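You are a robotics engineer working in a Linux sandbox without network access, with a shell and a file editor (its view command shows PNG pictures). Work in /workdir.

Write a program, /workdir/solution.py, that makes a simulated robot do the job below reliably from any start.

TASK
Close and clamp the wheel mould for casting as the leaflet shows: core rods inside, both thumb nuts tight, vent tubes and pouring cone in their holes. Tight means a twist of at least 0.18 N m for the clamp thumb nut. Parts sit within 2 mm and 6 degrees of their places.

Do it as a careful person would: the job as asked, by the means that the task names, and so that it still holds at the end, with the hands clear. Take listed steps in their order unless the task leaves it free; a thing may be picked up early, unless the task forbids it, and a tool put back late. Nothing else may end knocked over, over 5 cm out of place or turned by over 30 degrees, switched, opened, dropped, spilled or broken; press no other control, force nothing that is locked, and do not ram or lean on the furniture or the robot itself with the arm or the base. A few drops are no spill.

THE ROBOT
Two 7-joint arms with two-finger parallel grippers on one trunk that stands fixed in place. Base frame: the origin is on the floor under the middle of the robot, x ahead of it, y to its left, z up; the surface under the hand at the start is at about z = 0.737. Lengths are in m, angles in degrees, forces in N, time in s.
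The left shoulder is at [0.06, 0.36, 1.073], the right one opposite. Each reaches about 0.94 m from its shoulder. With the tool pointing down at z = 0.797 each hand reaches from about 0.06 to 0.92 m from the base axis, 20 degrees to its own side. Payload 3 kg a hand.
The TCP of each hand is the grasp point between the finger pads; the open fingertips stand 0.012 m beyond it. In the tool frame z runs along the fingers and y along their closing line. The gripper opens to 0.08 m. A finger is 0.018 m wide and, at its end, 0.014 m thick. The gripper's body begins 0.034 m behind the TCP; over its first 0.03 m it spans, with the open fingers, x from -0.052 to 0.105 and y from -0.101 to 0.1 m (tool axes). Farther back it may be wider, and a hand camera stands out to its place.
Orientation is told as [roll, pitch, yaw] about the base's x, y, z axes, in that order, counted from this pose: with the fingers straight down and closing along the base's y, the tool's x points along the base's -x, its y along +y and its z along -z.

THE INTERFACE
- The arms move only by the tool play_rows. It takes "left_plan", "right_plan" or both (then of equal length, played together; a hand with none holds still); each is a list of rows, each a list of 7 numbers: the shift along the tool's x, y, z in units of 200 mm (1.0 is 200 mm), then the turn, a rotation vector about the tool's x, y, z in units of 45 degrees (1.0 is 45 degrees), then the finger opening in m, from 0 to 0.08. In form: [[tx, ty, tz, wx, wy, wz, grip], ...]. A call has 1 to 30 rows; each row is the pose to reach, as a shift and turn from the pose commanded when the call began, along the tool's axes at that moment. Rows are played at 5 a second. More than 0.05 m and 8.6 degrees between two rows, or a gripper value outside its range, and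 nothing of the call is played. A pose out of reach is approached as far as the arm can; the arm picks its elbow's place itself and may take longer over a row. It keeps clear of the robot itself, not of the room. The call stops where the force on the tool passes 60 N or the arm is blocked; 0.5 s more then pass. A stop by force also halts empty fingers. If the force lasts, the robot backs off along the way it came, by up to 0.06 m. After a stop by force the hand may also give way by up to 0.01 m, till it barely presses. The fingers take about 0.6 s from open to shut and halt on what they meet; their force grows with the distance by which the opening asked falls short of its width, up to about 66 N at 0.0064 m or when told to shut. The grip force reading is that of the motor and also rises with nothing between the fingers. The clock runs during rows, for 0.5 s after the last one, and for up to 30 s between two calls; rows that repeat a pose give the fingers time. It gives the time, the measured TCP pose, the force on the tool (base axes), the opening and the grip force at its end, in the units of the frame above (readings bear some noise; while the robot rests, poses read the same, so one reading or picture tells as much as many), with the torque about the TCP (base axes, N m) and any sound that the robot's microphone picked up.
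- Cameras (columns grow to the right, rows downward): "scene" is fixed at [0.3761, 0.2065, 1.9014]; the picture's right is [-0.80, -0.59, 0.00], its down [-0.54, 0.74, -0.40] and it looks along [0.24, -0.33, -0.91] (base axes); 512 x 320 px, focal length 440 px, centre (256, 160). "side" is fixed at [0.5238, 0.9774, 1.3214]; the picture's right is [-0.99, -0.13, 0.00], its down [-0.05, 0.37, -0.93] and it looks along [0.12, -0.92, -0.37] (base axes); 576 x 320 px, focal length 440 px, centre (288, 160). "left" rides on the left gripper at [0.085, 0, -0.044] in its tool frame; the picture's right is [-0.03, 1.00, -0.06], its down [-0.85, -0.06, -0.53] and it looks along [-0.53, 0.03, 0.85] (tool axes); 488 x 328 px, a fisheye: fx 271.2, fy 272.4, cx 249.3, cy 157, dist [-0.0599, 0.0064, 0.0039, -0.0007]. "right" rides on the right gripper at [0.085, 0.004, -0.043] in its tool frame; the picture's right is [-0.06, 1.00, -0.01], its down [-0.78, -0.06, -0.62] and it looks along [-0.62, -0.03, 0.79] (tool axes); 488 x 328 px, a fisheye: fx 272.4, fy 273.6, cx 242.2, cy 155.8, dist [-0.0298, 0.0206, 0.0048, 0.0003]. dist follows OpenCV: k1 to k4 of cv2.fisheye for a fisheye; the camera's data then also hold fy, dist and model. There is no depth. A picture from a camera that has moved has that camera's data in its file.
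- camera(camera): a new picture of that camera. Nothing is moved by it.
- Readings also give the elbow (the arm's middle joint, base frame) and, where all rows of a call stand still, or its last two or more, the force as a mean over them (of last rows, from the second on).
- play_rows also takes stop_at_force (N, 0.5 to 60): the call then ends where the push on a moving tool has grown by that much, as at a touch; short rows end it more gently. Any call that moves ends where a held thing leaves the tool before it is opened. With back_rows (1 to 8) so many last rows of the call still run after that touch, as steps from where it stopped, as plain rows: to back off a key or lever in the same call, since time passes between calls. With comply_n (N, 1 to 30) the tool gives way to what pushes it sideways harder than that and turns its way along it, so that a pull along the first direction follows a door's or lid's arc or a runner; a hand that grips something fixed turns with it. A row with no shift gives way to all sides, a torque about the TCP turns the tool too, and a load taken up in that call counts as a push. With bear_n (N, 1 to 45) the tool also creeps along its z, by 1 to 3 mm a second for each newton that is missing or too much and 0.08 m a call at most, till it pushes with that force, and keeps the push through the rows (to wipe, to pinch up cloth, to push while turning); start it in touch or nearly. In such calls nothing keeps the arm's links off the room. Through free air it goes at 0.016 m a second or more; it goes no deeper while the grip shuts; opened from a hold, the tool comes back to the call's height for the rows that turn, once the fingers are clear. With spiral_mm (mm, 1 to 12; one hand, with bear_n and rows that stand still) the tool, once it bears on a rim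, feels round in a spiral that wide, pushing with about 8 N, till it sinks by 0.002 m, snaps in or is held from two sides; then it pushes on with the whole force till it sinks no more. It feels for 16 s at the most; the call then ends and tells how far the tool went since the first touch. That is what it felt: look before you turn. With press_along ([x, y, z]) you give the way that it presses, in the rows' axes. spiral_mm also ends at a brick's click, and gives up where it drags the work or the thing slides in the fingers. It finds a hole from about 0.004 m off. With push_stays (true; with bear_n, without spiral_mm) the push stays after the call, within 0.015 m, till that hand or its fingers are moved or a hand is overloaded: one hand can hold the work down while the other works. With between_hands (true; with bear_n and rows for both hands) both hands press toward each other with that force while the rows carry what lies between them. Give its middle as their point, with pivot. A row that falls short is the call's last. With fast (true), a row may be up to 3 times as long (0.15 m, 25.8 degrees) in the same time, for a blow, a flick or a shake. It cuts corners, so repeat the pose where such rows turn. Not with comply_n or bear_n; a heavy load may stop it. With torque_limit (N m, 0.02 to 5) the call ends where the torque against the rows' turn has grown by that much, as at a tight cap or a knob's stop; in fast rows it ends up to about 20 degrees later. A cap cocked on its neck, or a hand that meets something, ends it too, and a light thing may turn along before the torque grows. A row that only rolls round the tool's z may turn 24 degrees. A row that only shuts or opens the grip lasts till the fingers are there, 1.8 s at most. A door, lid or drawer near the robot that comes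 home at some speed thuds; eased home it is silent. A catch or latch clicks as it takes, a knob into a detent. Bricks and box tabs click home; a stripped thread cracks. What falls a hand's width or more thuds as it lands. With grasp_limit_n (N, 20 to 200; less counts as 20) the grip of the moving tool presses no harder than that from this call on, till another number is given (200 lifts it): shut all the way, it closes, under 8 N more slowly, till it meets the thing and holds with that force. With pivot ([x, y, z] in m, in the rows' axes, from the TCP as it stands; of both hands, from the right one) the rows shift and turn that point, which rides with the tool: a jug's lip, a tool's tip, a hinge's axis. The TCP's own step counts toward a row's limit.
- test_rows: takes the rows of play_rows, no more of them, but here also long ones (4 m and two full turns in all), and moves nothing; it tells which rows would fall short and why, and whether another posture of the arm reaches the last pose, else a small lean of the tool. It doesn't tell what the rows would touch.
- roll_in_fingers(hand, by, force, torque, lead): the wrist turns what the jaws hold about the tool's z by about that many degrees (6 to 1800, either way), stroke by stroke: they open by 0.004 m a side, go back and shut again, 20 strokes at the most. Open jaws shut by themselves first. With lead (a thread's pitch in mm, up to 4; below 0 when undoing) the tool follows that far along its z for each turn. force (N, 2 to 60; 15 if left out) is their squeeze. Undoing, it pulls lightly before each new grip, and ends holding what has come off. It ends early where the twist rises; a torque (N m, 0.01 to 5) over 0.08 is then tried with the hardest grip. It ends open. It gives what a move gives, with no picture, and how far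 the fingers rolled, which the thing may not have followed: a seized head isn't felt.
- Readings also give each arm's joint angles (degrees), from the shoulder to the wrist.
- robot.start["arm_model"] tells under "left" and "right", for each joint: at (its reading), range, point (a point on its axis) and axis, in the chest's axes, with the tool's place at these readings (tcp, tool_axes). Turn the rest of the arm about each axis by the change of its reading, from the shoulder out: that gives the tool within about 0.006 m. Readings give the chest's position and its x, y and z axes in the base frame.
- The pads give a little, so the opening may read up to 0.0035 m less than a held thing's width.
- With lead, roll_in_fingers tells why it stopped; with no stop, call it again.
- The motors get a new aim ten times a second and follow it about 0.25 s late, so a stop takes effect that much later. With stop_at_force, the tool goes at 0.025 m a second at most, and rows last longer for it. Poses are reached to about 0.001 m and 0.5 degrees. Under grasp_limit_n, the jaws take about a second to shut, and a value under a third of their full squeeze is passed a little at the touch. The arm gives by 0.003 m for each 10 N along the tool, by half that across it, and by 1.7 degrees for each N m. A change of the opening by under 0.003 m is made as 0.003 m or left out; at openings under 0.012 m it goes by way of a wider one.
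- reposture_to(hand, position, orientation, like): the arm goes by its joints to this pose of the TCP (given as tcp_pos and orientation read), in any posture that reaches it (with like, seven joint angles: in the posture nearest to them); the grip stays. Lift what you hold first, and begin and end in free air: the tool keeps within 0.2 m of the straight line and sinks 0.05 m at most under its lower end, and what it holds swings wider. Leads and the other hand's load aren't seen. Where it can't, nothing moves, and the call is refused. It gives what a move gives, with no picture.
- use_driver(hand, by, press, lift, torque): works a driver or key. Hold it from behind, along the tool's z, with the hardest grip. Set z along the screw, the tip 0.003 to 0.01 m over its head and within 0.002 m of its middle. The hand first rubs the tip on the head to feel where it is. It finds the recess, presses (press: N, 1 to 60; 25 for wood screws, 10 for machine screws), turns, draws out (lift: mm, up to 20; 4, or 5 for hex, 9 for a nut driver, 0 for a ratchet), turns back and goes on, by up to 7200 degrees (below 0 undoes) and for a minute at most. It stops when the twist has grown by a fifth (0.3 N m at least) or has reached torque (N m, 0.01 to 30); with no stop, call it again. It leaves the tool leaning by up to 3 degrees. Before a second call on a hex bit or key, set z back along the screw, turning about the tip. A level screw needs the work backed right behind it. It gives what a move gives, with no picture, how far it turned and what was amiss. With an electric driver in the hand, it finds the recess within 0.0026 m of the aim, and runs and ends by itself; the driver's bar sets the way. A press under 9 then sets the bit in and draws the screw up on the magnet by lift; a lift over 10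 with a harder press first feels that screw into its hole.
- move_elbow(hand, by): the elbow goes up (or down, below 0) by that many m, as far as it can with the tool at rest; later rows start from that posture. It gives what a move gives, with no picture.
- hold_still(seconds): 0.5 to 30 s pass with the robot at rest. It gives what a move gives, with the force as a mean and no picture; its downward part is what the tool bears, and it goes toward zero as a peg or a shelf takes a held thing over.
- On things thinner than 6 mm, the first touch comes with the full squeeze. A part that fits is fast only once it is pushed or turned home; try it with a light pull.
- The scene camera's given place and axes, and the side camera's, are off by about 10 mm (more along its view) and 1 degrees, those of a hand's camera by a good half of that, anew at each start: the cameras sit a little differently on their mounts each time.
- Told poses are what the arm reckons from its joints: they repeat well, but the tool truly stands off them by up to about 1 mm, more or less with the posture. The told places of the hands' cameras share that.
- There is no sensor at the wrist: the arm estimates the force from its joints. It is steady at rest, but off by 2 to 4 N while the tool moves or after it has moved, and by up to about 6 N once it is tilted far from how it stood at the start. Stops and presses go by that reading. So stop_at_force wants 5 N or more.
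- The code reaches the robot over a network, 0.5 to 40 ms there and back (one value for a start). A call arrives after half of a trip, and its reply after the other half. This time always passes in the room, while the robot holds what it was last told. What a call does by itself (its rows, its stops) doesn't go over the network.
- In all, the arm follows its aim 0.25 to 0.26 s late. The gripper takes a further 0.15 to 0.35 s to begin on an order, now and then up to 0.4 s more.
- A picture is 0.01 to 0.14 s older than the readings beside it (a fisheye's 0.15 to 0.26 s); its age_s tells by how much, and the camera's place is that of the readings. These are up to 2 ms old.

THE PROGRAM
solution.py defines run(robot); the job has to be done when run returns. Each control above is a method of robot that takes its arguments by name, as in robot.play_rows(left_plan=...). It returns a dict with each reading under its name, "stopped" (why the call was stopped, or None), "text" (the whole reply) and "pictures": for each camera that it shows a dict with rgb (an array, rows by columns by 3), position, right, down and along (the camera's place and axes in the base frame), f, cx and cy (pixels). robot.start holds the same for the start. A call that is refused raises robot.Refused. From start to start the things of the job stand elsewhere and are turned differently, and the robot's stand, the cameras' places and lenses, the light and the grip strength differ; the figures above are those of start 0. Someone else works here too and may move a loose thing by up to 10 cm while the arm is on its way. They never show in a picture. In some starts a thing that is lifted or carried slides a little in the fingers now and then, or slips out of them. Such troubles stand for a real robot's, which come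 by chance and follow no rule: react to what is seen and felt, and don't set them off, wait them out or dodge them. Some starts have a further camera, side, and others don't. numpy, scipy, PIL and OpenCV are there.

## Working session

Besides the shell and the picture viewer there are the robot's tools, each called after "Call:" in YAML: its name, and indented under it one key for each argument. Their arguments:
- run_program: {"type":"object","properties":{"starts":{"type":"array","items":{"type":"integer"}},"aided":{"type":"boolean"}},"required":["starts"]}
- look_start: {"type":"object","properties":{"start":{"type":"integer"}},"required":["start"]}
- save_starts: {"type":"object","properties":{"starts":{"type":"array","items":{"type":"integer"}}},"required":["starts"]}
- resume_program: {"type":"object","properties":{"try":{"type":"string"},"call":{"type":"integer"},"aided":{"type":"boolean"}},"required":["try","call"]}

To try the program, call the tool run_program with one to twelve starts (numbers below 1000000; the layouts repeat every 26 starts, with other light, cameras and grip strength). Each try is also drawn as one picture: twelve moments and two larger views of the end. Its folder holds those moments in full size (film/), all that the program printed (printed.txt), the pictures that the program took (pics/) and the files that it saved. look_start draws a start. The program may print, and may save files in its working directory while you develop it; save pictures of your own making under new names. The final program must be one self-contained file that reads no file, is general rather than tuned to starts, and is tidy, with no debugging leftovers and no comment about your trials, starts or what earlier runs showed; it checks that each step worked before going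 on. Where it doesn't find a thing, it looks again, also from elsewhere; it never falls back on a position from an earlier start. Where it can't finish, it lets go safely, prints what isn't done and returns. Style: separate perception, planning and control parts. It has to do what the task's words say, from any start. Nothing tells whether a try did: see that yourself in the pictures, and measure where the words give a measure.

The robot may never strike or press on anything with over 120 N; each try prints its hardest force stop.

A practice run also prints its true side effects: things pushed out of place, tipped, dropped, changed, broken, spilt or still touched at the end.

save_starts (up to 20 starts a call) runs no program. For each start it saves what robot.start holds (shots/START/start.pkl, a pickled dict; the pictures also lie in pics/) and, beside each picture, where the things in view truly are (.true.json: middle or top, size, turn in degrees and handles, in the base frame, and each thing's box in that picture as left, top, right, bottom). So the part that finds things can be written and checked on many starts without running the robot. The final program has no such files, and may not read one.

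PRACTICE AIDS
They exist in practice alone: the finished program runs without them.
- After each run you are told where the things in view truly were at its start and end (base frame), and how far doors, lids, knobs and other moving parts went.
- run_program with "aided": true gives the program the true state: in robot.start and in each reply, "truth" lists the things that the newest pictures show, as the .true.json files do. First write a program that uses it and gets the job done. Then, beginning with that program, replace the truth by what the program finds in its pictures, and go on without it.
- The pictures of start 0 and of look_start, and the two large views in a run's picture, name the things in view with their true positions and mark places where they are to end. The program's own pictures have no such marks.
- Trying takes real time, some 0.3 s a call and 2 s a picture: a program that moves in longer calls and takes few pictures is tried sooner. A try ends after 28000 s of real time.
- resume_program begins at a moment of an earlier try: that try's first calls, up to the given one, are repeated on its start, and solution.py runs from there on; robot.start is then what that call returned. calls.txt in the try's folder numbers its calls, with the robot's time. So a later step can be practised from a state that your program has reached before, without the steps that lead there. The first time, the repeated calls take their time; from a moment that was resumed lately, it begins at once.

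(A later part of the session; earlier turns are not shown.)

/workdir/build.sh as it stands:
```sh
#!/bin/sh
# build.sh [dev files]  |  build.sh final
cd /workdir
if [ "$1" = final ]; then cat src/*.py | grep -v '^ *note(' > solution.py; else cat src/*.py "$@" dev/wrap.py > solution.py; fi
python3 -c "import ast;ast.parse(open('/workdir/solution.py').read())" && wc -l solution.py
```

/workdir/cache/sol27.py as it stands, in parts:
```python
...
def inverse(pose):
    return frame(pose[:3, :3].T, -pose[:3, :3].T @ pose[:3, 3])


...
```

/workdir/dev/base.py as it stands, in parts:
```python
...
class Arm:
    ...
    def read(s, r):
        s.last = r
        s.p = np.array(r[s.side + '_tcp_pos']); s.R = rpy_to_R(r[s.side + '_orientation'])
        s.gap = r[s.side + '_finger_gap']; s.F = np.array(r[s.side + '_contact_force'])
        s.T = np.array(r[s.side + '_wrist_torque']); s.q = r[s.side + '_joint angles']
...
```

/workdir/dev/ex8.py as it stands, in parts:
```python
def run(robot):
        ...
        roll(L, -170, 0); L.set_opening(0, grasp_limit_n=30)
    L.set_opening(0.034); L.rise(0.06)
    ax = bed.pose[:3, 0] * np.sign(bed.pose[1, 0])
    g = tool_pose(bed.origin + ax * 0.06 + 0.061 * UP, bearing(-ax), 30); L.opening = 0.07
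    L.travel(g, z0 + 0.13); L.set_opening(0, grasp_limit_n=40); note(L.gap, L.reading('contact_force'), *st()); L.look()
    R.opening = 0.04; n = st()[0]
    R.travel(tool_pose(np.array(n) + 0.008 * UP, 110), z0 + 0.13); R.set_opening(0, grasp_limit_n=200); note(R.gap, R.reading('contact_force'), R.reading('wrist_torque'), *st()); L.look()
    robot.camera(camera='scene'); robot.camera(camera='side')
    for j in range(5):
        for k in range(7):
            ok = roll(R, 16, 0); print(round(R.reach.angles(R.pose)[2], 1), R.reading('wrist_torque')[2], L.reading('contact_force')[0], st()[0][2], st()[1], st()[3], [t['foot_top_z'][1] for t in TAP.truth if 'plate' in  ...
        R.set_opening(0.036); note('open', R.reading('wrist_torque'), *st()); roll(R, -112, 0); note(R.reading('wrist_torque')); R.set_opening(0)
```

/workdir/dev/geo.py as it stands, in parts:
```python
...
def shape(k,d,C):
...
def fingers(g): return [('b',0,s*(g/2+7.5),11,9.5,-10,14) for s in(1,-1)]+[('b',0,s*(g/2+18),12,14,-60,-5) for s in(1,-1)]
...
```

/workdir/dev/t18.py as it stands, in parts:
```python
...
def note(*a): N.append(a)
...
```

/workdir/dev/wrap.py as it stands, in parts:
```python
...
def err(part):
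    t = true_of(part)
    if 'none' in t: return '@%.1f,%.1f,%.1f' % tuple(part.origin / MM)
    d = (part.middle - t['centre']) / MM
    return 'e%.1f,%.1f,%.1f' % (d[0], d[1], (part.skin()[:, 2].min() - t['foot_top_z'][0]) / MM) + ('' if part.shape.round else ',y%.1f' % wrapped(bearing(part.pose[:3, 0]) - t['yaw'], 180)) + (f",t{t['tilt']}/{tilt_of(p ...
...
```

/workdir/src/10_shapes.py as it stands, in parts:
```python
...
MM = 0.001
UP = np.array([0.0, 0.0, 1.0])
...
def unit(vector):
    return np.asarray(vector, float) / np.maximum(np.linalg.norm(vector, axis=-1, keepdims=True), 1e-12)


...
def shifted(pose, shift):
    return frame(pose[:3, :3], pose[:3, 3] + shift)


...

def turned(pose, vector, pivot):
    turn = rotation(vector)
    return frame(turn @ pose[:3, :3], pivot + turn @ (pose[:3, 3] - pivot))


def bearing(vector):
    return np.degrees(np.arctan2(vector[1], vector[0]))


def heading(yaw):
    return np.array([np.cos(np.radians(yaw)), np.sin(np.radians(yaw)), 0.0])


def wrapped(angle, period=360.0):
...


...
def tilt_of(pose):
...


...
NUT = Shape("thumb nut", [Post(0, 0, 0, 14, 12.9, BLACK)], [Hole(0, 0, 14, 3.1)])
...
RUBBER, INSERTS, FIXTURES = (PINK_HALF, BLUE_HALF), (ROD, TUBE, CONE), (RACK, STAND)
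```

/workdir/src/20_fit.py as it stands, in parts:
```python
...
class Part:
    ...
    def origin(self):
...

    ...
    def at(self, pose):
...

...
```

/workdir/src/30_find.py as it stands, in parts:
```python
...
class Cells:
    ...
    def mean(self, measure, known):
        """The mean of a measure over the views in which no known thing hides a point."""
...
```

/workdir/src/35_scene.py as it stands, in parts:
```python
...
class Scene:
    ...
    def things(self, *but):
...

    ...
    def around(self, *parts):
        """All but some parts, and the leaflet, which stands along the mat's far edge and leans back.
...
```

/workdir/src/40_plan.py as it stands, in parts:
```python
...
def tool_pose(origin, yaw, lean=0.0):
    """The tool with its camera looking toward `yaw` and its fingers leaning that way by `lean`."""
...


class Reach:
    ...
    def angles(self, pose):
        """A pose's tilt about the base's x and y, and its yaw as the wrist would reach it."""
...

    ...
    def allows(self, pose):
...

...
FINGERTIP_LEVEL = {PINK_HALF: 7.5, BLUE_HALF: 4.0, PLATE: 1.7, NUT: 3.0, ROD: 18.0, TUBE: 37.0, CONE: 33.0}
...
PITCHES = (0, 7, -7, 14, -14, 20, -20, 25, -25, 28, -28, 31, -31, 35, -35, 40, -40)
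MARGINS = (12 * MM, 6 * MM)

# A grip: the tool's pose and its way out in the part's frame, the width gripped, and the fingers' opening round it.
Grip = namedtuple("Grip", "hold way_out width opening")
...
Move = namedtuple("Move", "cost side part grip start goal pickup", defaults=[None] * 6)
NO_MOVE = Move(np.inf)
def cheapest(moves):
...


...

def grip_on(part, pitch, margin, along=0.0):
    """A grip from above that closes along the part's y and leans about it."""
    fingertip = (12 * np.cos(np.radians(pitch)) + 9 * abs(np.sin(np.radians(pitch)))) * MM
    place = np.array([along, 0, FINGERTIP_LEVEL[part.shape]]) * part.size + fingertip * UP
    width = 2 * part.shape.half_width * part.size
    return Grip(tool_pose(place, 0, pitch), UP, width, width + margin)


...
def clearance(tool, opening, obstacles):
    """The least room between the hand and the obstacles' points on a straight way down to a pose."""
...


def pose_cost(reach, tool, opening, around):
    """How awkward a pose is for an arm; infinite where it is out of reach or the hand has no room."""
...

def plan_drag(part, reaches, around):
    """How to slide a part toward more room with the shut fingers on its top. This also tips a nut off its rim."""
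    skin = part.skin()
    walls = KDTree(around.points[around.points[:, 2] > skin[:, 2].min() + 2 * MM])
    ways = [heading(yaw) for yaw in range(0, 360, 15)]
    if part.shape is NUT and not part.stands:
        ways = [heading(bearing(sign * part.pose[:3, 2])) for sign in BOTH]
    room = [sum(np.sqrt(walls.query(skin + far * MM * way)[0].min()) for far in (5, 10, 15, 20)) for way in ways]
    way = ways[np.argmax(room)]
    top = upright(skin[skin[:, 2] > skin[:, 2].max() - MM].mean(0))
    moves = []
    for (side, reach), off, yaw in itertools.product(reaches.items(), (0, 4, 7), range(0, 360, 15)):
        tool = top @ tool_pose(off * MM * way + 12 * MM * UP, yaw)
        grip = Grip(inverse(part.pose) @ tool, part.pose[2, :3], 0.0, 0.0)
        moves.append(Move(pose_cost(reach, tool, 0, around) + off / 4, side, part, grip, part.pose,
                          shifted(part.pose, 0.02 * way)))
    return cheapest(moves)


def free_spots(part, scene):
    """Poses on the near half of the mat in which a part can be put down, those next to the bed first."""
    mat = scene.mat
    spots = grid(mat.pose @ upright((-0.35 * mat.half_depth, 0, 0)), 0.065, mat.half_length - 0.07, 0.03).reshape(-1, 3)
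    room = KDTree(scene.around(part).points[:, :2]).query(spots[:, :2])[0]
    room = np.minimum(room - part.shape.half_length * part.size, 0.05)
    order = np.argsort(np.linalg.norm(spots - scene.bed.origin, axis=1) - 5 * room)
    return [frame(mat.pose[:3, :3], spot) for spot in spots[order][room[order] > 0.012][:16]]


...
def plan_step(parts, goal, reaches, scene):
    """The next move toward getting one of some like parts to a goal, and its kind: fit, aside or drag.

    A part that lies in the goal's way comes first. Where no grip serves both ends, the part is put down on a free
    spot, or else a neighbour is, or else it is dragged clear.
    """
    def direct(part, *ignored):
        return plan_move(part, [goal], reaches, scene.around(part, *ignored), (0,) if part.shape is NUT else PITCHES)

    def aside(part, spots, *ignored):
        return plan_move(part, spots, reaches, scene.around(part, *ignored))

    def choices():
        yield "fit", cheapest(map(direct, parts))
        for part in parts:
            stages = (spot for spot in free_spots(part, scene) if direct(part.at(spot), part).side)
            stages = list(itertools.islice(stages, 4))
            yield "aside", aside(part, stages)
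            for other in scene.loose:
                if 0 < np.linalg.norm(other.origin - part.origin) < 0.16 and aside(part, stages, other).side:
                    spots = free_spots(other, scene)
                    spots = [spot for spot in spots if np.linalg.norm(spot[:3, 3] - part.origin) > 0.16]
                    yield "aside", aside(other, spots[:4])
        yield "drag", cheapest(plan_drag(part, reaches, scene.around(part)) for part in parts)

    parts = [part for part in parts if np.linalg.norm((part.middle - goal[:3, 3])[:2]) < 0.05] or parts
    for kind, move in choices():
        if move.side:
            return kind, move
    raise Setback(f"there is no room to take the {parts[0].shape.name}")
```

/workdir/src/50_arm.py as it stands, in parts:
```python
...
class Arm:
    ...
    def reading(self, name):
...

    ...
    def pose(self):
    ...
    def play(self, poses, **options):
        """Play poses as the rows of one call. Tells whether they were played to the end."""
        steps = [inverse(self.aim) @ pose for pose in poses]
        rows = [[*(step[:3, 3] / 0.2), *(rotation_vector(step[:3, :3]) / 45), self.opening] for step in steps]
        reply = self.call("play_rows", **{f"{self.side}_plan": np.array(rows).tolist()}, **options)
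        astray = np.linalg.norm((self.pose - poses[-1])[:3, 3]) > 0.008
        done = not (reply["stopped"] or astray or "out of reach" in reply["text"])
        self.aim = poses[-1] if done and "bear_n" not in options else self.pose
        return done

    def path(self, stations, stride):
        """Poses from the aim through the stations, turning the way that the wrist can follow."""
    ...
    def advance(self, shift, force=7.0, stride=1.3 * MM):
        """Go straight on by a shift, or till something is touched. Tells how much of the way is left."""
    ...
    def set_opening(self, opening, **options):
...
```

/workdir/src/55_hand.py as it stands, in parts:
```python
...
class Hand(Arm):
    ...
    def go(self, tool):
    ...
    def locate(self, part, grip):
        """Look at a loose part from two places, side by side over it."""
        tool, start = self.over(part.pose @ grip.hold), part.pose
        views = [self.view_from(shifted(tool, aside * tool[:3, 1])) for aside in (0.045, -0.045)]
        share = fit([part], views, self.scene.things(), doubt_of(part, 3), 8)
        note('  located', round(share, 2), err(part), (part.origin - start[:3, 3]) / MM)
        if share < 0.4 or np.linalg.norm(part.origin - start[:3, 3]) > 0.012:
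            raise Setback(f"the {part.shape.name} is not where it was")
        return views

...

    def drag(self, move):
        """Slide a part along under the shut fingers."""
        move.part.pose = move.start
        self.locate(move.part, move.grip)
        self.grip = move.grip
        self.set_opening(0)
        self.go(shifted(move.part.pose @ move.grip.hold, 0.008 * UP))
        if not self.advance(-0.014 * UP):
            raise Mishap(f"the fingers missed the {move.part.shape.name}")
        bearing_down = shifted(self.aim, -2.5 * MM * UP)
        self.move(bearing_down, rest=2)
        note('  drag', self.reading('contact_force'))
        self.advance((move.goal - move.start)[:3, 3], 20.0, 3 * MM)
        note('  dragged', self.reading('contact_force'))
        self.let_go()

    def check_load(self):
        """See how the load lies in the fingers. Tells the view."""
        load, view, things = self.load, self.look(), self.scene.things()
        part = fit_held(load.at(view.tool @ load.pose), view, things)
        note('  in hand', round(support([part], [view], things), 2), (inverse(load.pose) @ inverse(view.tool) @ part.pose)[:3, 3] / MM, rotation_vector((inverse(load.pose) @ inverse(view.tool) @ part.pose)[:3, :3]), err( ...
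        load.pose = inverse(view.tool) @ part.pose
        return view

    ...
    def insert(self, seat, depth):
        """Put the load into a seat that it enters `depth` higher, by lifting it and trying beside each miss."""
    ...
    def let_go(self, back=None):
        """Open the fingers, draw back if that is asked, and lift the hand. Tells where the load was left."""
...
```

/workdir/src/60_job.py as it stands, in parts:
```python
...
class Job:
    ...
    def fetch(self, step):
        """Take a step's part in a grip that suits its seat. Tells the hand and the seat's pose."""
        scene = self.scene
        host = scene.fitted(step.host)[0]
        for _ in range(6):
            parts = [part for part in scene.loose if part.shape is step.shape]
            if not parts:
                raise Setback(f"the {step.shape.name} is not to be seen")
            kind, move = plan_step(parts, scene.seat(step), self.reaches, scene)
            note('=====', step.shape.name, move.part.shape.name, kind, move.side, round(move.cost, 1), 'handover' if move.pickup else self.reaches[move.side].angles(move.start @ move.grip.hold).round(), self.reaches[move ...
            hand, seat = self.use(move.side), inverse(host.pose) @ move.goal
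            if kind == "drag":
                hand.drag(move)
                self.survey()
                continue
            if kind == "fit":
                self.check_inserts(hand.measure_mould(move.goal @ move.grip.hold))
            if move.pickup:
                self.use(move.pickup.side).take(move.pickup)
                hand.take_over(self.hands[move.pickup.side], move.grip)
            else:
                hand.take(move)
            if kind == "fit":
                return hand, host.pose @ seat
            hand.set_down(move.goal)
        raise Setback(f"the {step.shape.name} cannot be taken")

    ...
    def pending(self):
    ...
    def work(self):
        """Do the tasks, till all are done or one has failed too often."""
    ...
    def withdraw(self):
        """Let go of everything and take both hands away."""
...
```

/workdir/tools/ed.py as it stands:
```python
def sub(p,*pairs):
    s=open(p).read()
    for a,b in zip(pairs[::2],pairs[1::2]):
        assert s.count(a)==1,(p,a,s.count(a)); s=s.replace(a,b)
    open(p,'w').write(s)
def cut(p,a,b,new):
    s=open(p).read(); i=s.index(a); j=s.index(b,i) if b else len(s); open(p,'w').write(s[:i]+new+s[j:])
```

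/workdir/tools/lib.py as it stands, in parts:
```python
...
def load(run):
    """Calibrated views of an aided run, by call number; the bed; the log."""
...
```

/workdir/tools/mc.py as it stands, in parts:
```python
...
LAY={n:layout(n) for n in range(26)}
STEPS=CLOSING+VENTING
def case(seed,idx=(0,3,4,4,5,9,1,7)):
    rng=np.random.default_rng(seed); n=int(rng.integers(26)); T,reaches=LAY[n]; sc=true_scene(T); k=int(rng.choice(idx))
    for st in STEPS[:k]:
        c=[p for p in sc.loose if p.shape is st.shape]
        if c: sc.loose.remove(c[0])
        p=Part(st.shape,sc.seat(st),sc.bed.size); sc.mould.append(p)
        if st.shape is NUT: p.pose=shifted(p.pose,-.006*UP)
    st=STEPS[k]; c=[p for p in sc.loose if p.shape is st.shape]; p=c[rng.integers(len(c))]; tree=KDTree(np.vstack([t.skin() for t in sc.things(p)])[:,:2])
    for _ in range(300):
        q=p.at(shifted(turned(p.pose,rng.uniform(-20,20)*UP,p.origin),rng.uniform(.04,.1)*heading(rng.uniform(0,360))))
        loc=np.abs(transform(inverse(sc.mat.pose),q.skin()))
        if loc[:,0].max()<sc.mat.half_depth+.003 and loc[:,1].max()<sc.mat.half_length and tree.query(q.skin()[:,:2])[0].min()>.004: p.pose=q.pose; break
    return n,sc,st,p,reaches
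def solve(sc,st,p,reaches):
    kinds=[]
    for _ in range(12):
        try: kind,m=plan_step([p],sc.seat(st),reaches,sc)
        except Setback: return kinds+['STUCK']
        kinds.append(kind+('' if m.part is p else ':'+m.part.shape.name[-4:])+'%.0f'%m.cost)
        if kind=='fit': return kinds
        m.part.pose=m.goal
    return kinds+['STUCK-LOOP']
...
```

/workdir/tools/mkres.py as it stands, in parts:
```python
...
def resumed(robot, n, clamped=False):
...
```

```bash
cd /workdir && python3 - <<'E'
import sys; sys.path.insert(0,'tools')
from ed import *
cut('src/40_plan.py','def plan_drag(','def free_spots(','''def sliding_poses(part, way):
    """Poses of the shut fingers that slide a part one way, with their costs: behind it, or bearing on its top."""
    skin = part.skin()
    top = skin[skin[:, 2] > skin[:, 2].max() - MM].mean(0)
    square = part.shape.round or abs(wrapped(bearing(way) - bearing(part.pose[:3, 0]), 90)) < 1
    for yaw, lean in itertools.product(range(0, 360, 30), (0, 15, -15, 30, -30)):
        tool = tool_pose(fingertip_depth(lean) * UP, bearing(way) + yaw, lean)
        tool = shifted(tool, -12 * MM * tool[:3, 2] * [1, 1, 0])
        for off in (0, 7):
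            yield 8 + abs(lean) / 10 + off / 4, shifted(tool, top + (off * way - 6 * UP) * MM)
        if square and yaw % 90 == 0 and part.stands and part.shape not in INSERTS:
            tool = shifted(tool, part.origin + 2 * MM * UP)
            while clearance(tool, 0, skin) < 3 * MM:
                tool = shifted(tool, -2 * MM * way)
            yield abs(lean) / 10 + yaw % 180 / 90, tool


def slides(part, around):
    """The shifts by which a part can be slid without running into anything, each with the room along it."""
    skin, lying = part.skin(), tilt_of(part.pose) > 42
    walls = KDTree(around.points[around.points[:, 2] > skin[:, 2].min() + 2 * MM])
    for yaw in range(0, 360, 180 if part.shape is NUT and lying else 45):
        shifts = np.arange(13)[:, None] * 5 * MM * heading(bearing(part.pose[:3, 2 if lying else 0]) + yaw)
        room = [walls.query(skin + shift)[0].min() for shift in shifts]
        for last in (4, 8, 12):
            if min(room[1:last + 1]) > min(room[0], 6 * MM) - MM:
                yield shifts[last], np.mean(room[1:last + 1])


def plan_slide(part, reaches, around, onward):
    """How to slide a part to where the move `onward` is easy, or else toward more room. It tips a nut off its rim."""
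    best = NO_MOVE
    for shift, room in slides(part, around):
        move = NO_MOVE
        for (cost, tool), (side, reach) in itertools.product(sliding_poses(part, unit(shift)), reaches.items()):
            for share in (0, 1, 0.5):
                if cost < min(move.cost, best.cost):
                    cost += pose_cost(reach, shifted(tool, share * shift), 0, around)
            grip = Grip(inverse(part.pose) @ tool, part.pose[2, :3], 0.0, 0.0)
            move = cheapest([move, Move(cost, side, part, grip, part.pose, shifted(part.pose, shift))])
        if move.cost < best.cost:
            rest = min(onward(part.at(move.goal), part).cost, 40) + 10 * MM / (room + MM) + 30 * np.linalg.norm(shift)
            best = cheapest([best, move._replace(cost=move.cost + rest)])
    return best


''')
sub('src/40_plan.py',
'''def grip_on(part, pitch, margin, along=0.0):
    """A grip from above that closes along the part's y and leans about it."""
    fingertip = (12 * np.cos(np.radians(pitch)) + 9 * abs(np.sin(np.radians(pitch)))) * MM
    place = np.array([along, 0, FINGERTIP_LEVEL[part.shape]]) * part.size + fingertip * UP
''','''def fingertip_depth(lean):
    """How far the leaning fingers reach below the tool's origin."""
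    return (12 * np.cos(np.radians(lean)) + 9 * abs(np.sin(np.radians(lean)))) * MM


def grip_on(part, pitch, margin, along=0.0):
    """A grip from above that closes along the part's y and leans about it."""
    place = np.array([along, 0, FINGERTIP_LEVEL[part.shape]]) * part.size + fingertip_depth(pitch) * UP
''',
'fit, aside or drag.','fit, aside or slide.','or else it is dragged clear.','or else it is slid clear.',
'''        yield "drag", cheapest(plan_drag(part, reaches, scene.around(part)) for part in parts)''',
'''        yield "slide", cheapest(plan_slide(part, reaches, scene.around(part), direct) for part in parts)''')
cut('src/55_hand.py','    def drag(self, move):','    def check_load(','''    def slide(self, move):
        """Slide a part along with the shut fingers. Where they come down on it, they bear on it."""
        shift = (move.goal - move.start)[:3, 3]
        self.locate(move.part, move.grip)
        self.grip = move.grip
        self.set_opening(0)
        self.go(shifted(move.part.pose @ move.grip.hold, 0.025 * UP))
        if self.advance(-0.025 * UP):
            self.move(shifted(self.aim, -2.5 * MM * UP), rest=2)
        note('  slide', shift / MM, self.reading('contact_force'))
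        self.advance(shift + 4 * MM * unit(shift), 20.0, 3 * MM)
        note('  slid', self.reading('contact_force'), err(move.part.at(move.goal)))
        self.let_go(-4 * MM * unit(shift))

''')
sub('src/60_job.py','''            if kind == "drag":
                hand.drag(move)''','''            if kind == "slide":
                hand.slide(move)''')
sub('tools/mc.py',"    st=STEPS[k]; c=[p for p in sc.loose if p.shape is st.shape]; p=","    st=STEPS[k]; c=[p for p in sc.loose if p.shape is st.shape]\n    if not c: return case(seed+100000)\n    p=",
"+'%.0f'%m.cost)","+'%.0f'%m.cost+(f'({m.side[0]} {((m.goal-m.start)[:2,3]/MM).round()} {reaches[m.side].angles(m.start@m.grip.hold).round()} off{np.linalg.norm(m.grip.hold[:2,3])/MM:.0f})' if kind=='slide' else ''))")
E
S=$(grep -e STUCK -e drag /tmp/mc0.txt | cut -d' ' -f1); (timeout 560 python3 tools/mc.py only $(echo "$S" | sed -n '1~2p') > /tmp/a.txt & timeout 560 python3 tools/mc.py only $(echo "$S" | sed -n '2~2p') > /tmp/b.txt; wait); cat /tmp/a.txt /tmp/b.txt
```

```text
8 18 pressure_plate [744. -15.] [30. -3.] slide16(r [20.  2.] [ 0. -0.  7.] off0) fit4 29s
18 23 pressure_plate [815. -57.] [91. -9.] slide22(r [-20.  -3.] [ -6. -14. 158.] off3) fit5 10s
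22 20 pressure_plate [767. 102.] [99. 46.] slide45(l [ -2. -20.] [ 0. -0. -6.] off92) slide45(l [ -2. -20.] [ 0. -0. -6.] off92) slide14(l [-31. -25.] [  0.  -0. -21.] off0) fit2 79s
26 22 pressure_plate [ 712. -131.] [ 33. -36.] slide14(r [17. 10.] [  0.  -0. -29.] off0) fit2 27s
402 18 pressure_plate [813.  14.] [103.  13.] slide59(r [ -6. -19.] [ -9. -28. 162.] off6) aside:tube1 fit9 15s
414 25 pressure_plate [843. -45.] [92. 20.] slide32(r [-13. -38.] [ -9. -28. 162.] off6) fit11 11s
442 14 pressure_plate [816. -26.] [ 97. -29.] slide21(r [-20.  -2.] [  3. -30. 185.] off32) fit8 15s
451 19 pressure_plate [794. -44.] [107.  15.] slide47(r [20. -3.] [ 0. -0. 81.] off42) slide48(l [ -3. -20.] [ -2. -15.  -9.] off94) slide22(r [-40.   6.] [ -9. -12. 141.] off3) fit4 36s
456 9 pressure_plate [814. -90.] [110.  -5.] slide19(r [-39.   9.] [-10. -11. 137.] off3) fit2 16s
478 5 pressure_plate [833.   3.] [117.  64.] slide58(r [ 1. 40.] [ -0. -15. 178.] off92) slide47(l [ -1. -20.] [ -0. -15.  -2.] off92) slide57(r [ 1. 20.] [ -0. -15. 178.] off92) slide47(l [ -1. -20.] [ -0. -15.  -2.] off92) slide57(r [ 1. 20.] [ -0. -15. 178.] off92) slide47(l [ -1. -20.] [ -0. -15.  -2.] off92) slide57(r [ 1. 20.] [ -0. -15. 178.] off92) slide47(l [ -1. -20.] [ -0. -15.  -2.] off92) slide57(r [ 1. 20.] [ -0. -15. 178.] off92) slide47(l [ -1. -20.] [ -0. -15.  -2.] off92) slide57(r [ 1. 20.] [ -0. -15. 178.] off92) slide47(l [ -1. -20.] [ -0. -15.  -2.] off92) STUCK-LOOP 104s
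497 4 pressure_plate [840. 105.] [102.  41.] slide48(l [ -2. -20.] [ -1. -15.  -5.] off94) slide47(l [ -2. -20.] [ -1. -15.  -5.] off94) slide47(l [ -2. -20.] [ -1. -15.  -5.] off94) slide47(l [ -2. -20.] [ -1. -15.  -5.] off94) slide59(l [ 2. 20.] [  13.  -27. -155.] off6) slide47(l [ -2. -20.] [ -1. -15.  -5.] off94) slide59(l [ 2. 20.] [  13.  -27. -155.] off6) slide47(l [ -2. -20.] [ -1. -15.  -5.] off94) slide59(l [ 2. 20.] [  13.  -27. -155.] off6) slide47(l [ -2. -20.] [ -1. -15.  -5.] off94) slide59(l [ 2. 20.] [  13.  -27. -155.] off6) slide47(l [ -2. -20.] [ -1. -15.  -5.] off94) STUCK-LOOP 120s
506 15 pressure_plate [793. -89.] [ 94. -19.] slide13(r [-19.   6.] [ -9. -29. 162.] off32) fit2 21s
513 25 pressure_plate [840.  18.] [101.  83.] STUCK 9s
534 18 pressure_plate [811.  27.] [103.  27.] slide23(l [ -6. -60.] [ -1. -15.  -6.] off94) fit13 14s
543 20 pressure_plate [790.  89.] [122.  34.] slide16(l [-44. -41.] [  0.  -0. -17.] off0) fit3 20s
12 15 pressure_plate [810. -32.] [101.  40.] slide30(r [-21. -56.] [ -5. -14. 159.] off3) fit11 18s
19 15 pressure_plate [795. -59.] [91. 11.] slide17(r [-20.   0.] [ 0. -0. 30.] off7) fit3 18s
24 9 pressure_plate [ 734. -111.] [ 36. -42.] slide15(r [32. 24.] [  0.  -0. -23.] off0) fit2 26s
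35 2 pressure_plate [716.  31.] [ 33. -32.] slide13(l [15. 13.] [  0.  -0. -18.] off0) fit2 33s
404 24 pressure_plate [767. -45.] [129. -32.] slide17(r [-40.  -0.] [ 0. -0.  0.] off0) fit2 25s
418 13 pressure_plate [691.  90.] [ 34. -39.] slide14(l [14. 15.] [  0.  -0. -13.] off0) fit3 36s
450 0 pressure_plate [ 738. -236.] [ 24. -82.] slide10(r [30. 52.] [  0.  -0. -30.] off92) fit2 21s
455 18 pressure_plate [749. -34.] [ 31. -22.] slide15(r [20.  2.] [ 0. -0.  6.] off0) fit3 26s
457 7 pressure_plate [774.  39.] [104. -22.] slide9(l [-20.  -2.] [  2. -15.   7.] off35) fit4 16s
479 18 pressure_plate [810.  14.] [100.  14.] slide21(l [ -4. -60.] [ -1. -15.  -4.] off94) fit13 15s
503 6 pressure_plate [758.  -5.] [114. -26.] slide15(l [-40.  -1.] [   0.  -30. -179.] off34) fit3 26s
507 18 pressure_plate [815.  65.] [114.  64.] slide49(l [ -0. -20.] [ 0. -0. -1.] off94) slide48(l [ -0. -20.] [ -0. -15.  -1.] off94) slide47(l [ -0. -20.] [ -0. -15.  -1.] off94) slide30(r [-29. -28.] [ -8. -29. 164.] off6) fit9 44s
520 7 pressure_plate [697.  23.] [ 28. -39.] slide14(l [28. 28.] [  0.  -0. -15.] off0) fit3 38s
540 8 pressure_plate [832.  92.] [108. -27.] slide21(l [-40.   5.] [   6.  -14. -157.] off3) fit3 11s
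544 5 pressure_plate [ 751. -103.] [ 33. -41.] slide15(r [26. 30.] [  0.  -0. -11.] off0) fit3 22s
560 21 pressure_plate [819. -14.] [123.  64.] slide60(l [-11.  17.] [ -7. -13. -28.] off10) slide46(r [ 4. 20.] [  0.  -0. -13.] off98) slide56(r [ 4. 20.] [ -3. -15. 167.] off98) slide51(l [ -4. -20.] [ -3. -15. -13.] off98) slide56(r [ 4. 20.] [ -3. -15. 167.] off98) slide51(l [ -4. -20.] [ -3. -15. -13.] off98) slide56(r [ 4. 20.] [ -3. -15. 167.] off98) slide51(l [ -4. -20.] [ -3. -15. -13.] off98) slide56(r [ 4. 20.] [ -3. -15. 167.] off98) slide51(l [ -4. -20.] [ -3. -15. -13.] off98) slide56(r [ 4. 20.] [ -3. -15. 167.] off98) slide51(l [ -4. -20.] [ -3. -15. -13.] off98) STUCK-LOOP 121s
585 3 pressure_plate [770. 129.] [111.  51.] slide20(l [ -9. -39.] [  0.  -0. -14.] off96) fit14 20s
591 0 pressure_plate [ 811. -209.] [ 92. -43.] slide15(r [-10.  17.] [  0.  -0. -29.] off0) fit3 22s
```

```bash
cd /workdir && python3 - <<'E'
import sys; sys.path.insert(0,'tools')
from ed import *
sub('src/40_plan.py',
'(0, 15, -15, 30, -30)):\n        tool = tool_pose(fingertip','range(-45, 46, 15)):\n        tool = tool_pose(fingertip',
'''def plan_slide(part, reaches, around, onward):
    """How to slide a part to where the move `onward` is easy, or else toward more room. It tips a nut off its rim."""
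''','''def plan_slide(part, reaches, around, prospect):
    """How to slide a part to the pose with the best prospect. This also tips a nut off its rim."""
''',
'''            rest = min(onward(part.at(move.goal), part).cost, 40) + 10 * MM / (room + MM) + 30 * np.linalg.norm(shift)
''','''            rest = prospect(part, move.goal) + 10 * MM / (room + MM) + 20 * np.linalg.norm(shift)
''',
'''    def choices():
''','''    def prospect(part, pose):
        """The cost of going on from a pose. Where there is no grip either, nearer to the mat's middle is better."""
        return min(direct(part.at(pose), part).cost, 40 + 600 * np.linalg.norm((pose - scene.mat.pose)[:2, 3]))

    def choices():
''','scene.around(part), direct) for','scene.around(part), prospect) for')
sub('tools/mc.py','range(12):','range(5):')
E
(timeout 570 python3 tools/mc.py only 478 513 550 626 654 676 679 705 22 > /tmp/a.txt & timeout 570 python3 tools/mc.py only 497 560 602 650 660 678 703 708 507 > /tmp/b.txt; wait); cat /tmp/a.txt /tmp/b.txt; grep -h -A12 leaflet shots/*/pics/*.true.json | head -0; python3 - <<'E'
import json,glob,numpy as np
for n in range(26):
    T={}
    for f in glob.glob(f'/workdir/shots/{n}/pics/*.true.json'):
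        j=json.load(open(f)); j=j['things'] if isinstance(j,dict) else j
        for t in j: T[t['name']]=t
    if 'mould leaflet' in T:
        l,m=T['mould leaflet'],T['teal project board']; a=np.radians(m['yaw']+90); d=np.subtract(l['centre'],m['centre'])
        print(n,l['size'],l['tilt'],l['foot_top_z'],round(d[0]*np.cos(a)+d[1]*np.sin(a)-m['size'][1]/2,3),round(l['yaw']-m['yaw'],1))
E
```

```text
478 5 pressure_plate [833.   3.] [117.  64.] slide146(r [ 1. 20.] [ -0. -15. 178.] off92) slide135(l [-15. -14.] [ -4. -14. -17.] off9) slide122(r [ -1. -40.] [ 25. -16.  58.] off6) slide118(r [ -1. -40.] [-16. -25. 148.] off6) slide20(r [-20.   1.] [ -8. -13. 148.] off3) STUCK-LOOP 91s
513 25 pressure_plate [840.  18.] [101.  83.] STUCK 17s
550 25 pressure_plate [868. -69.] [111.  -9.] slide113(r [-24. -32.] [ -4. -30. 172.] off6) slide93(r [-32.  24.] [ -2. -15. 172.] off3) slide89(r [20.  3.] [ 0. -0.  7.] off36) slide97(r [-12. -16.] [ -2. -15. 172.] off3) slide94(r [20.  3.] [ 0. -0.  7.] off36) STUCK-LOOP 74s
626 21 pressure_plate [811.   8.] [113.  85.] slide137(l [ -1. -20.] [ -8. -12. -34.] off3) slide144(l [ 1. 20.] [ -8. -12. -34.] off9) slide137(l [ -1. -20.] [ -8. -12. -34.] off3) slide144(l [ 1. 20.] [ -8. -12. -34.] off9) slide137(l [ -1. -20.] [ -8. -12. -34.] off3) STUCK-LOOP 38s
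654 8 pressure_plate [834.  72.] [108. -47.] slide21(l [-44.  41.] [   4.  -14. -163.] off3) fit3 18s
676 0 pressure_plate [ 848. -146.] [119.  24.] slide21(r [-49. -34.] [ -6. -14. 155.] off3) fit3 19s
679 16 pressure_plate [759. -53.] [103.  28.] slide108(l [ -2. -20.] [ 0. -0. -6.] off92) slide16(r [-40.   4.] [  0.  -0. -36.] off0) fit2 50s
705 5 pressure_plate [831.  -3.] [115.  58.] slide139(r [ 1. 20.] [ -1. -15. 177.] off92) slide146(r [ 1. 20.] [ -1. -15. 177.] off92) slide154(r [ 1. 20.] [ -1. -15. 177.] off92) slide137(l [ -1. -20.] [ -1. -15.  -3.] off92) slide154(r [ 1. 20.] [ -1. -15. 177.] off92) STUCK-LOOP 74s
22 20 pressure_plate [767. 102.] [99. 46.] slide103(l [ -4. -40.] [ 0. -0. -6.] off92) slide14(l [-31. -25.] [  0.  -0. -21.] off0) fit2 54s
497 4 pressure_plate [840. 105.] [102.  41.] slide102(l [ -6. -60.] [ -1. -15.  -5.] off94) slide102(l [ -2. -20.] [ -1. -15.  -5.] off94) slide114(l [ 2. 20.] [  13.  -27. -155.] off6) slide102(l [ -2. -20.] [ -1. -15.  -5.] off94) slide114(l [ 2. 20.] [  13.  -27. -155.] off6) STUCK-LOOP 85s
560 21 pressure_plate [819. -14.] [123.  64.] slide141(l [-11.  17.] [ -7. -13. -28.] off10) slide130(r [ -4. -20.] [ 22. -20.  47.] off6) slide127(r [ 4. 20.] [  0.  -0. -13.] off98) slide130(r [ -4. -20.] [ 22. -20.  47.] off6) slide127(r [ 4. 20.] [  0.  -0. -13.] off98) STUCK-LOOP 60s
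602 5 pressure_plate [829.  -5.] [113.  56.] slide132(r [  5. -40.] [-12. -28. 157.] off6) slide116(r [-25. -32.] [-18. -24. 142.] off9) slide19(r [-20.  -2.] [ -6. -14. 157.] off3) fit3 46s
650 25 pressure_plate [851. -43.] [100.  20.] slide119(r [ 2. 20.] [ -1. -15. 174.] off92) slide128(r [ 2. 20.] [ -1. -15. 174.] off92) slide144(r [ 2. 20.] [ -3. -30. 174.] off92) STUCK 46s
660 10 pressure_plate [773. -42.] [109.  -3.] slide14(r [-31. -25.] [ 0. -0.  9.] off0) fit2 28s
678 16 pressure_plate [767. -37.] [109.  45.] slide112(l [ -3. -40.] [ 0. -0. -5.] off92) slide17(r [-60.   5.] [ 0. -0. 25.] off7) fit2 49s
703 25 pressure_plate [846.   5.] [104.  68.] STUCK 15s
708 10 pressure_plate [774.  11.] [106.  49.] slide108(l [ -4. -40.] [ 0. -0. -6.] off94) slide9(r [-20.   2.] [ -2. -15.  -6.] off35) fit3 52s
507 18 pressure_plate [815.  65.] [114.  64.] slide110(l [ -1. -60.] [ -0. -15.  -1.] off94) slide29(r [-29. -28.] [ -8. -29. 164.] off6) fit9 34s
1 [0.42, 0.193, 0.265] 0 [0.733, 0.998] 0.126 2.0
10 [0.42, 0.193, 0.265] 0 [0.743, 1.008] 0.127 -1.0
15 [0.42, 0.193, 0.265] 0 [0.748, 1.014] 0.126 -2.0
16 [0.42, 0.193, 0.265] 0 [0.732, 0.997] 0.126 -3.0
```

```bash
cd /workdir && cat > /tmp/t.py <<'E'
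exec(open('/workdir/tools/mc.py').read())
r=LAY[4][1]['right']; print(r.length,r.hand_length,r.wrist_offset,r.shoulder)
for y in (0,-.05,-.1):
  for yaw in (180,150,210,25):
    print(y,yaw,[round(max([x for x in np.arange(.7,1.1,.002) if r.allows(tool_pose((x,y,.76),yaw,-l if yaw>90 else l))],default=0),3) for l in (0,15,30,45)])
for seed,pos in ((497,(.832,.025)),(513,None),(650,None),(626,None)):
    n,sc,st,p,reaches=case(seed)
    if pos: p.pose[:2,3]=pos
    ar=sc.around(p); print(seed,p.origin,bearing(p.pose[:3,0]),bearing(sc.mat.pose[:3,0]),[(t.shape.name[-4:],(t.origin[:2]/MM).round()) for t in sc.things(p) if t not in sc.mould])
    for shift,room in slides(p,ar):
        c=[(cost+pose_cost(re,tool,0,ar)) for (cost,tool),re in itertools.product(sliding_poses(p,unit(shift)),reaches.values())]
        print('   ',(shift/MM).round(),round(min(c),1),np.isfinite(c).sum())
E
python3 /tmp/t.py
```

```text
0.719357380810458 0.20701123 0.08799341830964919 [ 0.06 -0.36  1.07]
0 180 [np.float64(0.764), np.float64(0.81), np.float64(0.842), np.float64(0.86)]
0 150 [np.float64(0.764), np.float64(0.792), np.float64(0.812), np.float64(0.824)]
0 210 [0, 0, 0, 0]
0 25 [np.float64(0.764), np.float64(0.814), np.float64(0.85), np.float64(0.864)]
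-0.05 180 [np.float64(0.788), np.float64(0.832), np.float64(0.866), np.float64(0.882)]
-0.05 150 [np.float64(0.788), np.float64(0.818), np.float64(0.84), np.float64(0.852)]
-0.05 210 [0, 0, 0, 0]
-0.05 25 [np.float64(0.788), np.float64(0.836), np.float64(0.87), np.float64(0.884)]
-0.1 180 [np.float64(0.806), np.float64(0.852), np.float64(0.86), np.float64(0.86)]
-0.1 150 [np.float64(0.806), np.float64(0.838), np.float64(0.862), np.float64(0.876)]
-0.1 210 [0, 0, 0, 0]
-0.1 25 [np.float64(0.806), np.float64(0.854), np.float64(0.888), np.float64(0.902)]
497 [0.83 0.03 0.75] -95.36065619671379 7.0000000000000036 [('tube', array([788., 214.])), ('tube', array([793., 171.])), ('cone', array([792., -82.])), (' nut', array([878., -79.])), (' nut', array([ 782., -278.])), ('rack', array([784., 236.])), ('tand', array([824., -85.]))]
    [20. -2.  0.] 13.7 1
    [40. -4.  0.] 13.7 1
    [15. 13.  0.] inf 0
    [31. 26.  0.] inf 0
    [ 2. 20.  0.] 13.7 2
    [ 4. 40.  0.] 13.7 2
    [ 6. 60.  0.] 13.7 2
    [-13.  15.   0.] inf 0
    [-26.  31.   0.] inf 0
    [-20.   2.   0.] 13.7 2
    [-40.   4.   0.] 13.7 2
513 [0.84 0.02 0.74] -84.8474575070735 11.0 [('tube', array([789.,  77.])), ('tube', array([796.,  35.])), ('cone', array([ 880., -197.])), (' nut', array([ 816., -264.])), (' nut', array([ 821., -401.])), ('rack', array([783.,  98.])), ('tand', array([ 844., -209.]))]
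    [  2. -20.   0.] inf 0
    [  4. -40.   0.] inf 0
    [  5. -60.   0.] inf 0
    [ 15. -13.   0.] inf 0
    [ 31. -26.   0.] inf 0
    [20.  2.  0.] inf 0
    [13. 15.  0.] inf 0
    [-2. 20.  0.] inf 0
    [-4. 40.  0.] inf 0
    [-5. 60.  0.] inf 0
650 [ 0.85 -0.04  0.74] -95.58861346115953 11.0 [('tube', array([789.,  77.])), ('tube', array([796.,  35.])), ('cone', array([ 880., -197.])), (' nut', array([ 816., -264.])), (' nut', array([ 821., -401.])), ('rack', array([783.,  98.])), ('tand', array([ 844., -209.]))]
    [ -2. -20.   0.] inf 0
    [ -4. -40.   0.] inf 0
    [ -6. -60.   0.] inf 0
    [ 13. -15.   0.] 14.0 1
    [ 2. 20.  0.] 5.2 2
    [ 4. 40.  0.] 5.2 2
    [ 6. 60.  0.] 5.2 2
    [-13.  15.   0.] 14.0 2
    [-15. -13.   0.] 14.0 2
    [-31. -25.   0.] 14.0 2
    [-46. -38.   0.] 14.0 2
626 [0.81 0.01 0.74] -94.24856630737385 -6.999999999999992 [('tube', array([748., 101.])), ('tube', array([767.,  44.])), ('cone', array([ 747., -292.])), (' nut', array([ 813., -116.])), (' nut', array([ 716., -407.])), ('rack', array([775., 110.])), ('tand', array([ 735., -219.]))]
    [ -1. -20.   0.] 11.1 2
    [ 13. -15.   0.] 11.0 2
    [20. -1.  0.] 11.1 4
    [15. 13.  0.] 11.0 2
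    [30. 26.  0.] 11.0 2
    [ 1. 20.  0.] 11.1 5
```

```bash
cd /workdir && python3 - <<'E'
import sys; sys.path.insert(0,'tools')
from ed import *
cut('src/40_plan.py','def sliding_poses(','def slides(','''def fingertips_at(place, yaw, lean):
    tool = tool_pose(place + fingertip_depth(lean) * UP, yaw, lean)
    return shifted(tool, -12 * MM * tool[:3, 2] * [1, 1, 0])


def sliding_poses(part, way):
    """Poses of the shut fingers that slide a part one way, with their costs: behind it, or bearing on its top."""
    skin, leans = part.skin(), (0, 15, -15, 28, -28, 40, -40)
    square = part.shape.round or abs(wrapped(bearing(way) - bearing(part.pose[:3, 0]), 90)) < 1
    if square and part.stands and part.shape not in INSERTS:
        for lean, yaw in itertools.product(leans, range(0, 360, 90)):
            tool = fingertips_at(part.origin + 2 * MM * UP, bearing(way) + yaw, lean)
            while clearance(tool, 0, skin) < 3 * MM:
                tool = shifted(tool, -2 * MM * way)
            yield abs(lean) / 10 + yaw % 180 / 90, tool
    top = skin[skin[:, 2] > skin[:, 2].max() - MM].mean(0)
    ahead = ((skin - top) @ way).max() * way
    for lean, off, yaw in itertools.product(leans, (0, 0.6, -0.5), range(0, 360, 15)):
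        yield 8 + abs(lean) / 10 + 4 * abs(off - 0.2), fingertips_at(top + off * ahead - 6 * MM * UP, yaw, lean)


''')
sub('src/40_plan.py','''            grip = Grip(inverse(part.pose) @ tool, part.pose[2, :3], 0.0, 0.0)
            move = cheapest([move, Move(cost, side, part, grip, part.pose, shifted(part.pose, shift))])
''','''            if cost < move.cost:
                grip = Grip(inverse(part.pose) @ tool, part.pose[2, :3], 0.0, 0.0)
                move = Move(cost, side, part, grip, part.pose, shifted(part.pose, shift))
''')
E
(timeout 570 python3 tools/mc.py only 478 513 550 626 705 > /tmp/a.txt & timeout 570 python3 tools/mc.py only 497 560 602 650 703 > /tmp/b.txt; wait); cat /tmp/a.txt /tmp/b.txt
```

```text
478 5 pressure_plate [833.   3.] [117.  64.] slide128(l [-15. -14.] [ -8. -13. -30.] off41) slide119(r [ -1. -20.] [ 11. -11.  45.] off46) slide115(r [ -1. -40.] [ 11. -11.  45.] off3) slide21(r [-20.   1.] [ -7. -13. 150.] off3) fit3 112s
513 25 pressure_plate [840.  18.] [101.  83.] STUCK 20s
550 25 pressure_plate [868. -69.] [111.  -9.] slide106(r [-40.  -5.] [ -0. -28. 180.] off6) slide22(r [-24. -32.] [ 0. -0.  0.] off41) fit7 51s
626 21 pressure_plate [811.   8.] [113.  85.] slide135(l [ -1. -20.] [ -4. -14. -15.] off3) slide141(l [ 1. 20.] [ -4. -14. -15.] off3) slide135(l [ -1. -20.] [ -4. -14. -15.] off3) slide141(l [ 1. 20.] [ -4. -14. -15.] off3) slide135(l [ -1. -20.] [ -4. -14. -15.] off3) STUCK-LOOP 56s
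705 5 pressure_plate [831.  -3.] [115.  58.] slide125(r [ -3. -60.] [ 20. -20.  45.] off6) slide24(r [-40.   2.] [-14. -24. 150.] off7) fit3 54s
497 4 pressure_plate [840. 105.] [102.  41.] slide102(l [ -6. -60.] [ -1. -15.  -5.] off94) slide102(l [ -2. -20.] [ -1. -15.  -5.] off94) slide109(l [ 2. 20.] [ -8. -13. -30.] off47) slide102(l [ -2. -20.] [ -1. -15.  -5.] off94) slide109(l [ 2. 20.] [ -8. -13. -30.] off47) STUCK-LOOP 128s
560 21 pressure_plate [819. -14.] [123.  64.] slide142(r [-11.  17.] [ -7. -27. -15.] off32) slide130(r [ -4. -20.] [ 11. -11.  45.] off49) slide127(r [ 4. 20.] [  0.  -0. -13.] off98) slide130(r [ -4. -20.] [ 11. -11.  45.] off49) slide127(r [ 4. 20.] [  0.  -0. -13.] off98) STUCK-LOOP 72s
602 5 pressure_plate [829.  -5.] [113.  56.] slide128(r [  5. -40.] [  8. -13.  30.] off45) slide114(r [-25. -32.] [-11. -11. 135.] off40) slide17(r [-16.  12.] [ 0. -0. 30.] off40) fit4 62s
650 25 pressure_plate [851. -43.] [100.  20.] slide115(r [ -4. -40.] [-14. -24. 150.] off42) slide20(r [-40.   4.] [ -4. -40. 174.] off32) fit6 44s
703 25 pressure_plate [846.   5.] [104.  68.] slide123(r [  7. -60.] [ -7. -27. 165.] off42) slide104(r [-25. -31.] [ -7. -27. 165.] off6) slide91(r [-12. -16.] [  0.  -0. -15.] off41) slide21(r [-16.  12.] [ 0. -0. 15.] off41) fit7 105s
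```

```bash
cd /workdir && python3 - <<'E'
import sys; sys.path.insert(0,'tools')
from ed import *
sub('src/10_shapes.py','''def turned(pose''','''def apart(pose, other):
    return np.linalg.norm(pose[:3, 3] - other[:3, 3])


def turned(pose''')
cut('src/40_plan.py','    def prospect(part, pose):','    parts = [part for part in parts if np','''    def neighbours(part):
        near = [other for other in scene.loose if 0 < apart(other.pose, part.pose) < NEAR]
        return sorted(near, key=lambda other: apart(other.pose, part.pose))

    def away_from(part, other):
        return aside(other, [spot for spot in free_spots(other, scene) if apart(spot, part.pose) > NEAR][:4])

    def prospect(part, pose):
        """The cost of going on from a pose. Where there is no grip either, nearer to the mat's middle is better."""
        return min(direct(part.at(pose), part).cost, 40 + 600 * apart(pose, scene.mat.pose))

    def choices():
        yield "fit", cheapest(map(direct, parts))
        for part in parts:
            stages = (spot for spot in free_spots(part, scene) if direct(part.at(spot), part).side)
            stages = list(itertools.islice(stages, 4))
            yield "aside", aside(part, stages)
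            for other in neighbours(part):
                if aside(part, stages, other).side:
                    yield "aside", away_from(part, other)
        slide = cheapest(plan_slide(part, reaches, scene.around(part), prospect) for part in parts)
        if not slide.side or prospect(slide.part, slide.goal) > prospect(slide.part, slide.start):
            for other in neighbours(parts[0]):
                yield "aside", away_from(parts[0], other)
        yield "slide", slide

''')
sub('src/40_plan.py','''MARGINS = (12 * MM, 6 * MM)
''','''MARGINS = (12 * MM, 6 * MM)
NEAR = 0.16
''')
sub('src/50_arm.py','np.linalg.norm((self.pose - poses[-1])[:3, 3]) > 0.008','apart(self.pose, poses[-1]) > 0.008')
sub('src/55_hand.py','np.linalg.norm(part.origin - start[:3, 3]) > 0.012','apart(part.pose, start) > 0.012')
sub('src/60_job.py','''        for _ in range(6):
            parts =''','''        for _ in range(8):
            parts =''')
sub('tools/mc.py','range(5):','range(8):')
E
(timeout 570 python3 tools/mc.py only 513 626  > /tmp/a.txt & timeout 570 python3 tools/mc.py only 497 560 > /tmp/b.txt; wait); cat /tmp/a.txt /tmp/b.txt; cat tools/mkres.py; cat dev/ex13.py | cut -c1-200; grep -n -e SETBACK -e '=====' runs/035_start7008/notes.txt | head
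```

```text
513 25 pressure_plate [840.  18.] [101.  83.] aside:tube3 slide122(r [  5. -60.] [ -7. -27. 165.] off42) slide116(r [  4. -40.] [ -7. -27. 165.] off6) slide103(r [-20.  -2.] [ -4. -14. 165.] off17) slide30(r [-20.  -2.] [ -4. -14. 165.] off8) fit8 122s
626 21 pressure_plate [811.   8.] [113.  85.] slide135(l [ -1. -20.] [ -4. -14. -15.] off3) aside:tube1 aside: nut9 slide119(l [ -4. -60.] [ -1. -15.  -4.] off96) slide14(r [-40.   3.] [ -1. -15.  -4.] off35) fit3 69s
497 4 pressure_plate [840. 105.] [102.  41.] slide102(l [ -6. -60.] [ -1. -15.  -5.] off94) aside: nut8 aside:tube1 aside:cone4 slide101(l [ -2. -20.] [ -1. -15.  -5.] off94) slide106(l [-13.  15.] [   7.  -27. -165.] off6) slide25(l [-13.  15.] [ 0. -0. 15.] off42) fit11 189s
560 21 pressure_plate [819. -14.] [123.  64.] slide142(r [-11.  17.] [ -7. -27. -15.] off32) slide130(r [ -4. -20.] [ 11. -11.  45.] off49) aside:tube1 aside: nut4 slide116(r [-13. -59.] [  7. -13.  30.] off3) slide9(r [-20.   4.] [ -3. -15. -13.] off35) fit3 104s
"""mkres.py RUN -> dev/res.py with that run's calibration"""
exec(open('/workdir/tools/lib.py').read())
run=sys.argv[1]; d=glob.glob('/workdir/runs/%03d_start%s'%(int(run.split('_')[0]),run.split('_')[1]))[0]
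if os.path.exists(d+'/calib.pkl'): mounts,off,pose,size,second=pickle.load(open(d+'/calib.pkl','rb'))
else: load(run); mounts,off,pose,size,second=pickle.load(open(f'/workdir/cache/{run}.pkl','rb'))
open('/workdir/dev/res.py','w').write(f'''

def resumed(robot, n, clamped=False):
    job = Job(robot); sc = job.scene
    for s, m in { {s:m.tolist() for s,m in mounts.items()} }.items(): job.hands[s].mount.pose = np.array(m)
    h = job.hands[{second!r}]; h.offset = np.array({off.tolist()}); h.aim = shifted(h.aim, h.offset)
    bed = Part(BED, np.array({pose.tolist()}), {float(size)}); sc.mould = [bed]
    sc.mat = Mat(upright(bed.origin, bearing(bed.pose[:3, 1] * np.sign(bed.pose[0, 1]))) @ upright((45 * bed.size, 0, 0)), 152 * bed.size, 346 * bed.size)
    job.done.add((job.find_work,))
    for step in (CLOSING + VENTING)[:n]:
        p = Part(step.shape, sc.seat(step), bed.size)
        if step.shape is NUT: p.pose = shifted(p.pose, -5.5 * bed.size * UP); job.done.add((job.run_down, step))
        sc.mould.append(p); job.placed[step] = p; job.done.add((job.fit_part, step))
    if clamped: job.done.add((job.clamp,))
    return job
''')


def run(robot):
    job = resumed(robot, 1)
    job.work(); job.withdraw(); print([job.tasks[t] for t in job.pending()])
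63:[55 t=111] ===== pink mould half pink mould half fit right 2.4 [-0. -0. 75.] [-0.  0. 87.]
73:[84 t=185] ===== core rod core rod fit left 2.4 [ -0.  -0. -24.] [  0.   0. -41.]
84:[112 t=233] ===== core rod core rod fit left 2.5 [ -0.  -0. -32.] [ -0.   0. -49.]
96:[142 t=279] ===== blue mould half blue mould half fit left 1.6 [  0.   0. -85.] [ -0.   0. -93.]
108:[175 t=330] ===== pressure plate pressure plate fit left 4.1 [  0.  -0. -93.] [ -0.   0. -93.]
112:[186 t=344] SETBACK the pressure plate is not where it was
166:[205 t=382] SETBACK there is no room to take the pressure plate
191:[255 t=522] SETBACK there is no room to take the pressure plate
220:[303 t=650] SETBACK there is no room to take the pressure plate
275:[348 t=786] SETBACK there is no room to take the pressure plate
```

```bash
cd /workdir && python3 tools/mkres.py 35_7008 && cat > dev/ex14.py <<'E'


def run(robot):
    job = resumed(robot, 4)
    keep = list(job.tasks)[:8]
    job.tasks = {k: job.tasks[k] for k in keep}
    job.work(); job.withdraw(); print([job.tasks[t] for t in job.pending()])
E
./build.sh dev/res.py dev/ex14.py
```

```text
1981 solution.py
```

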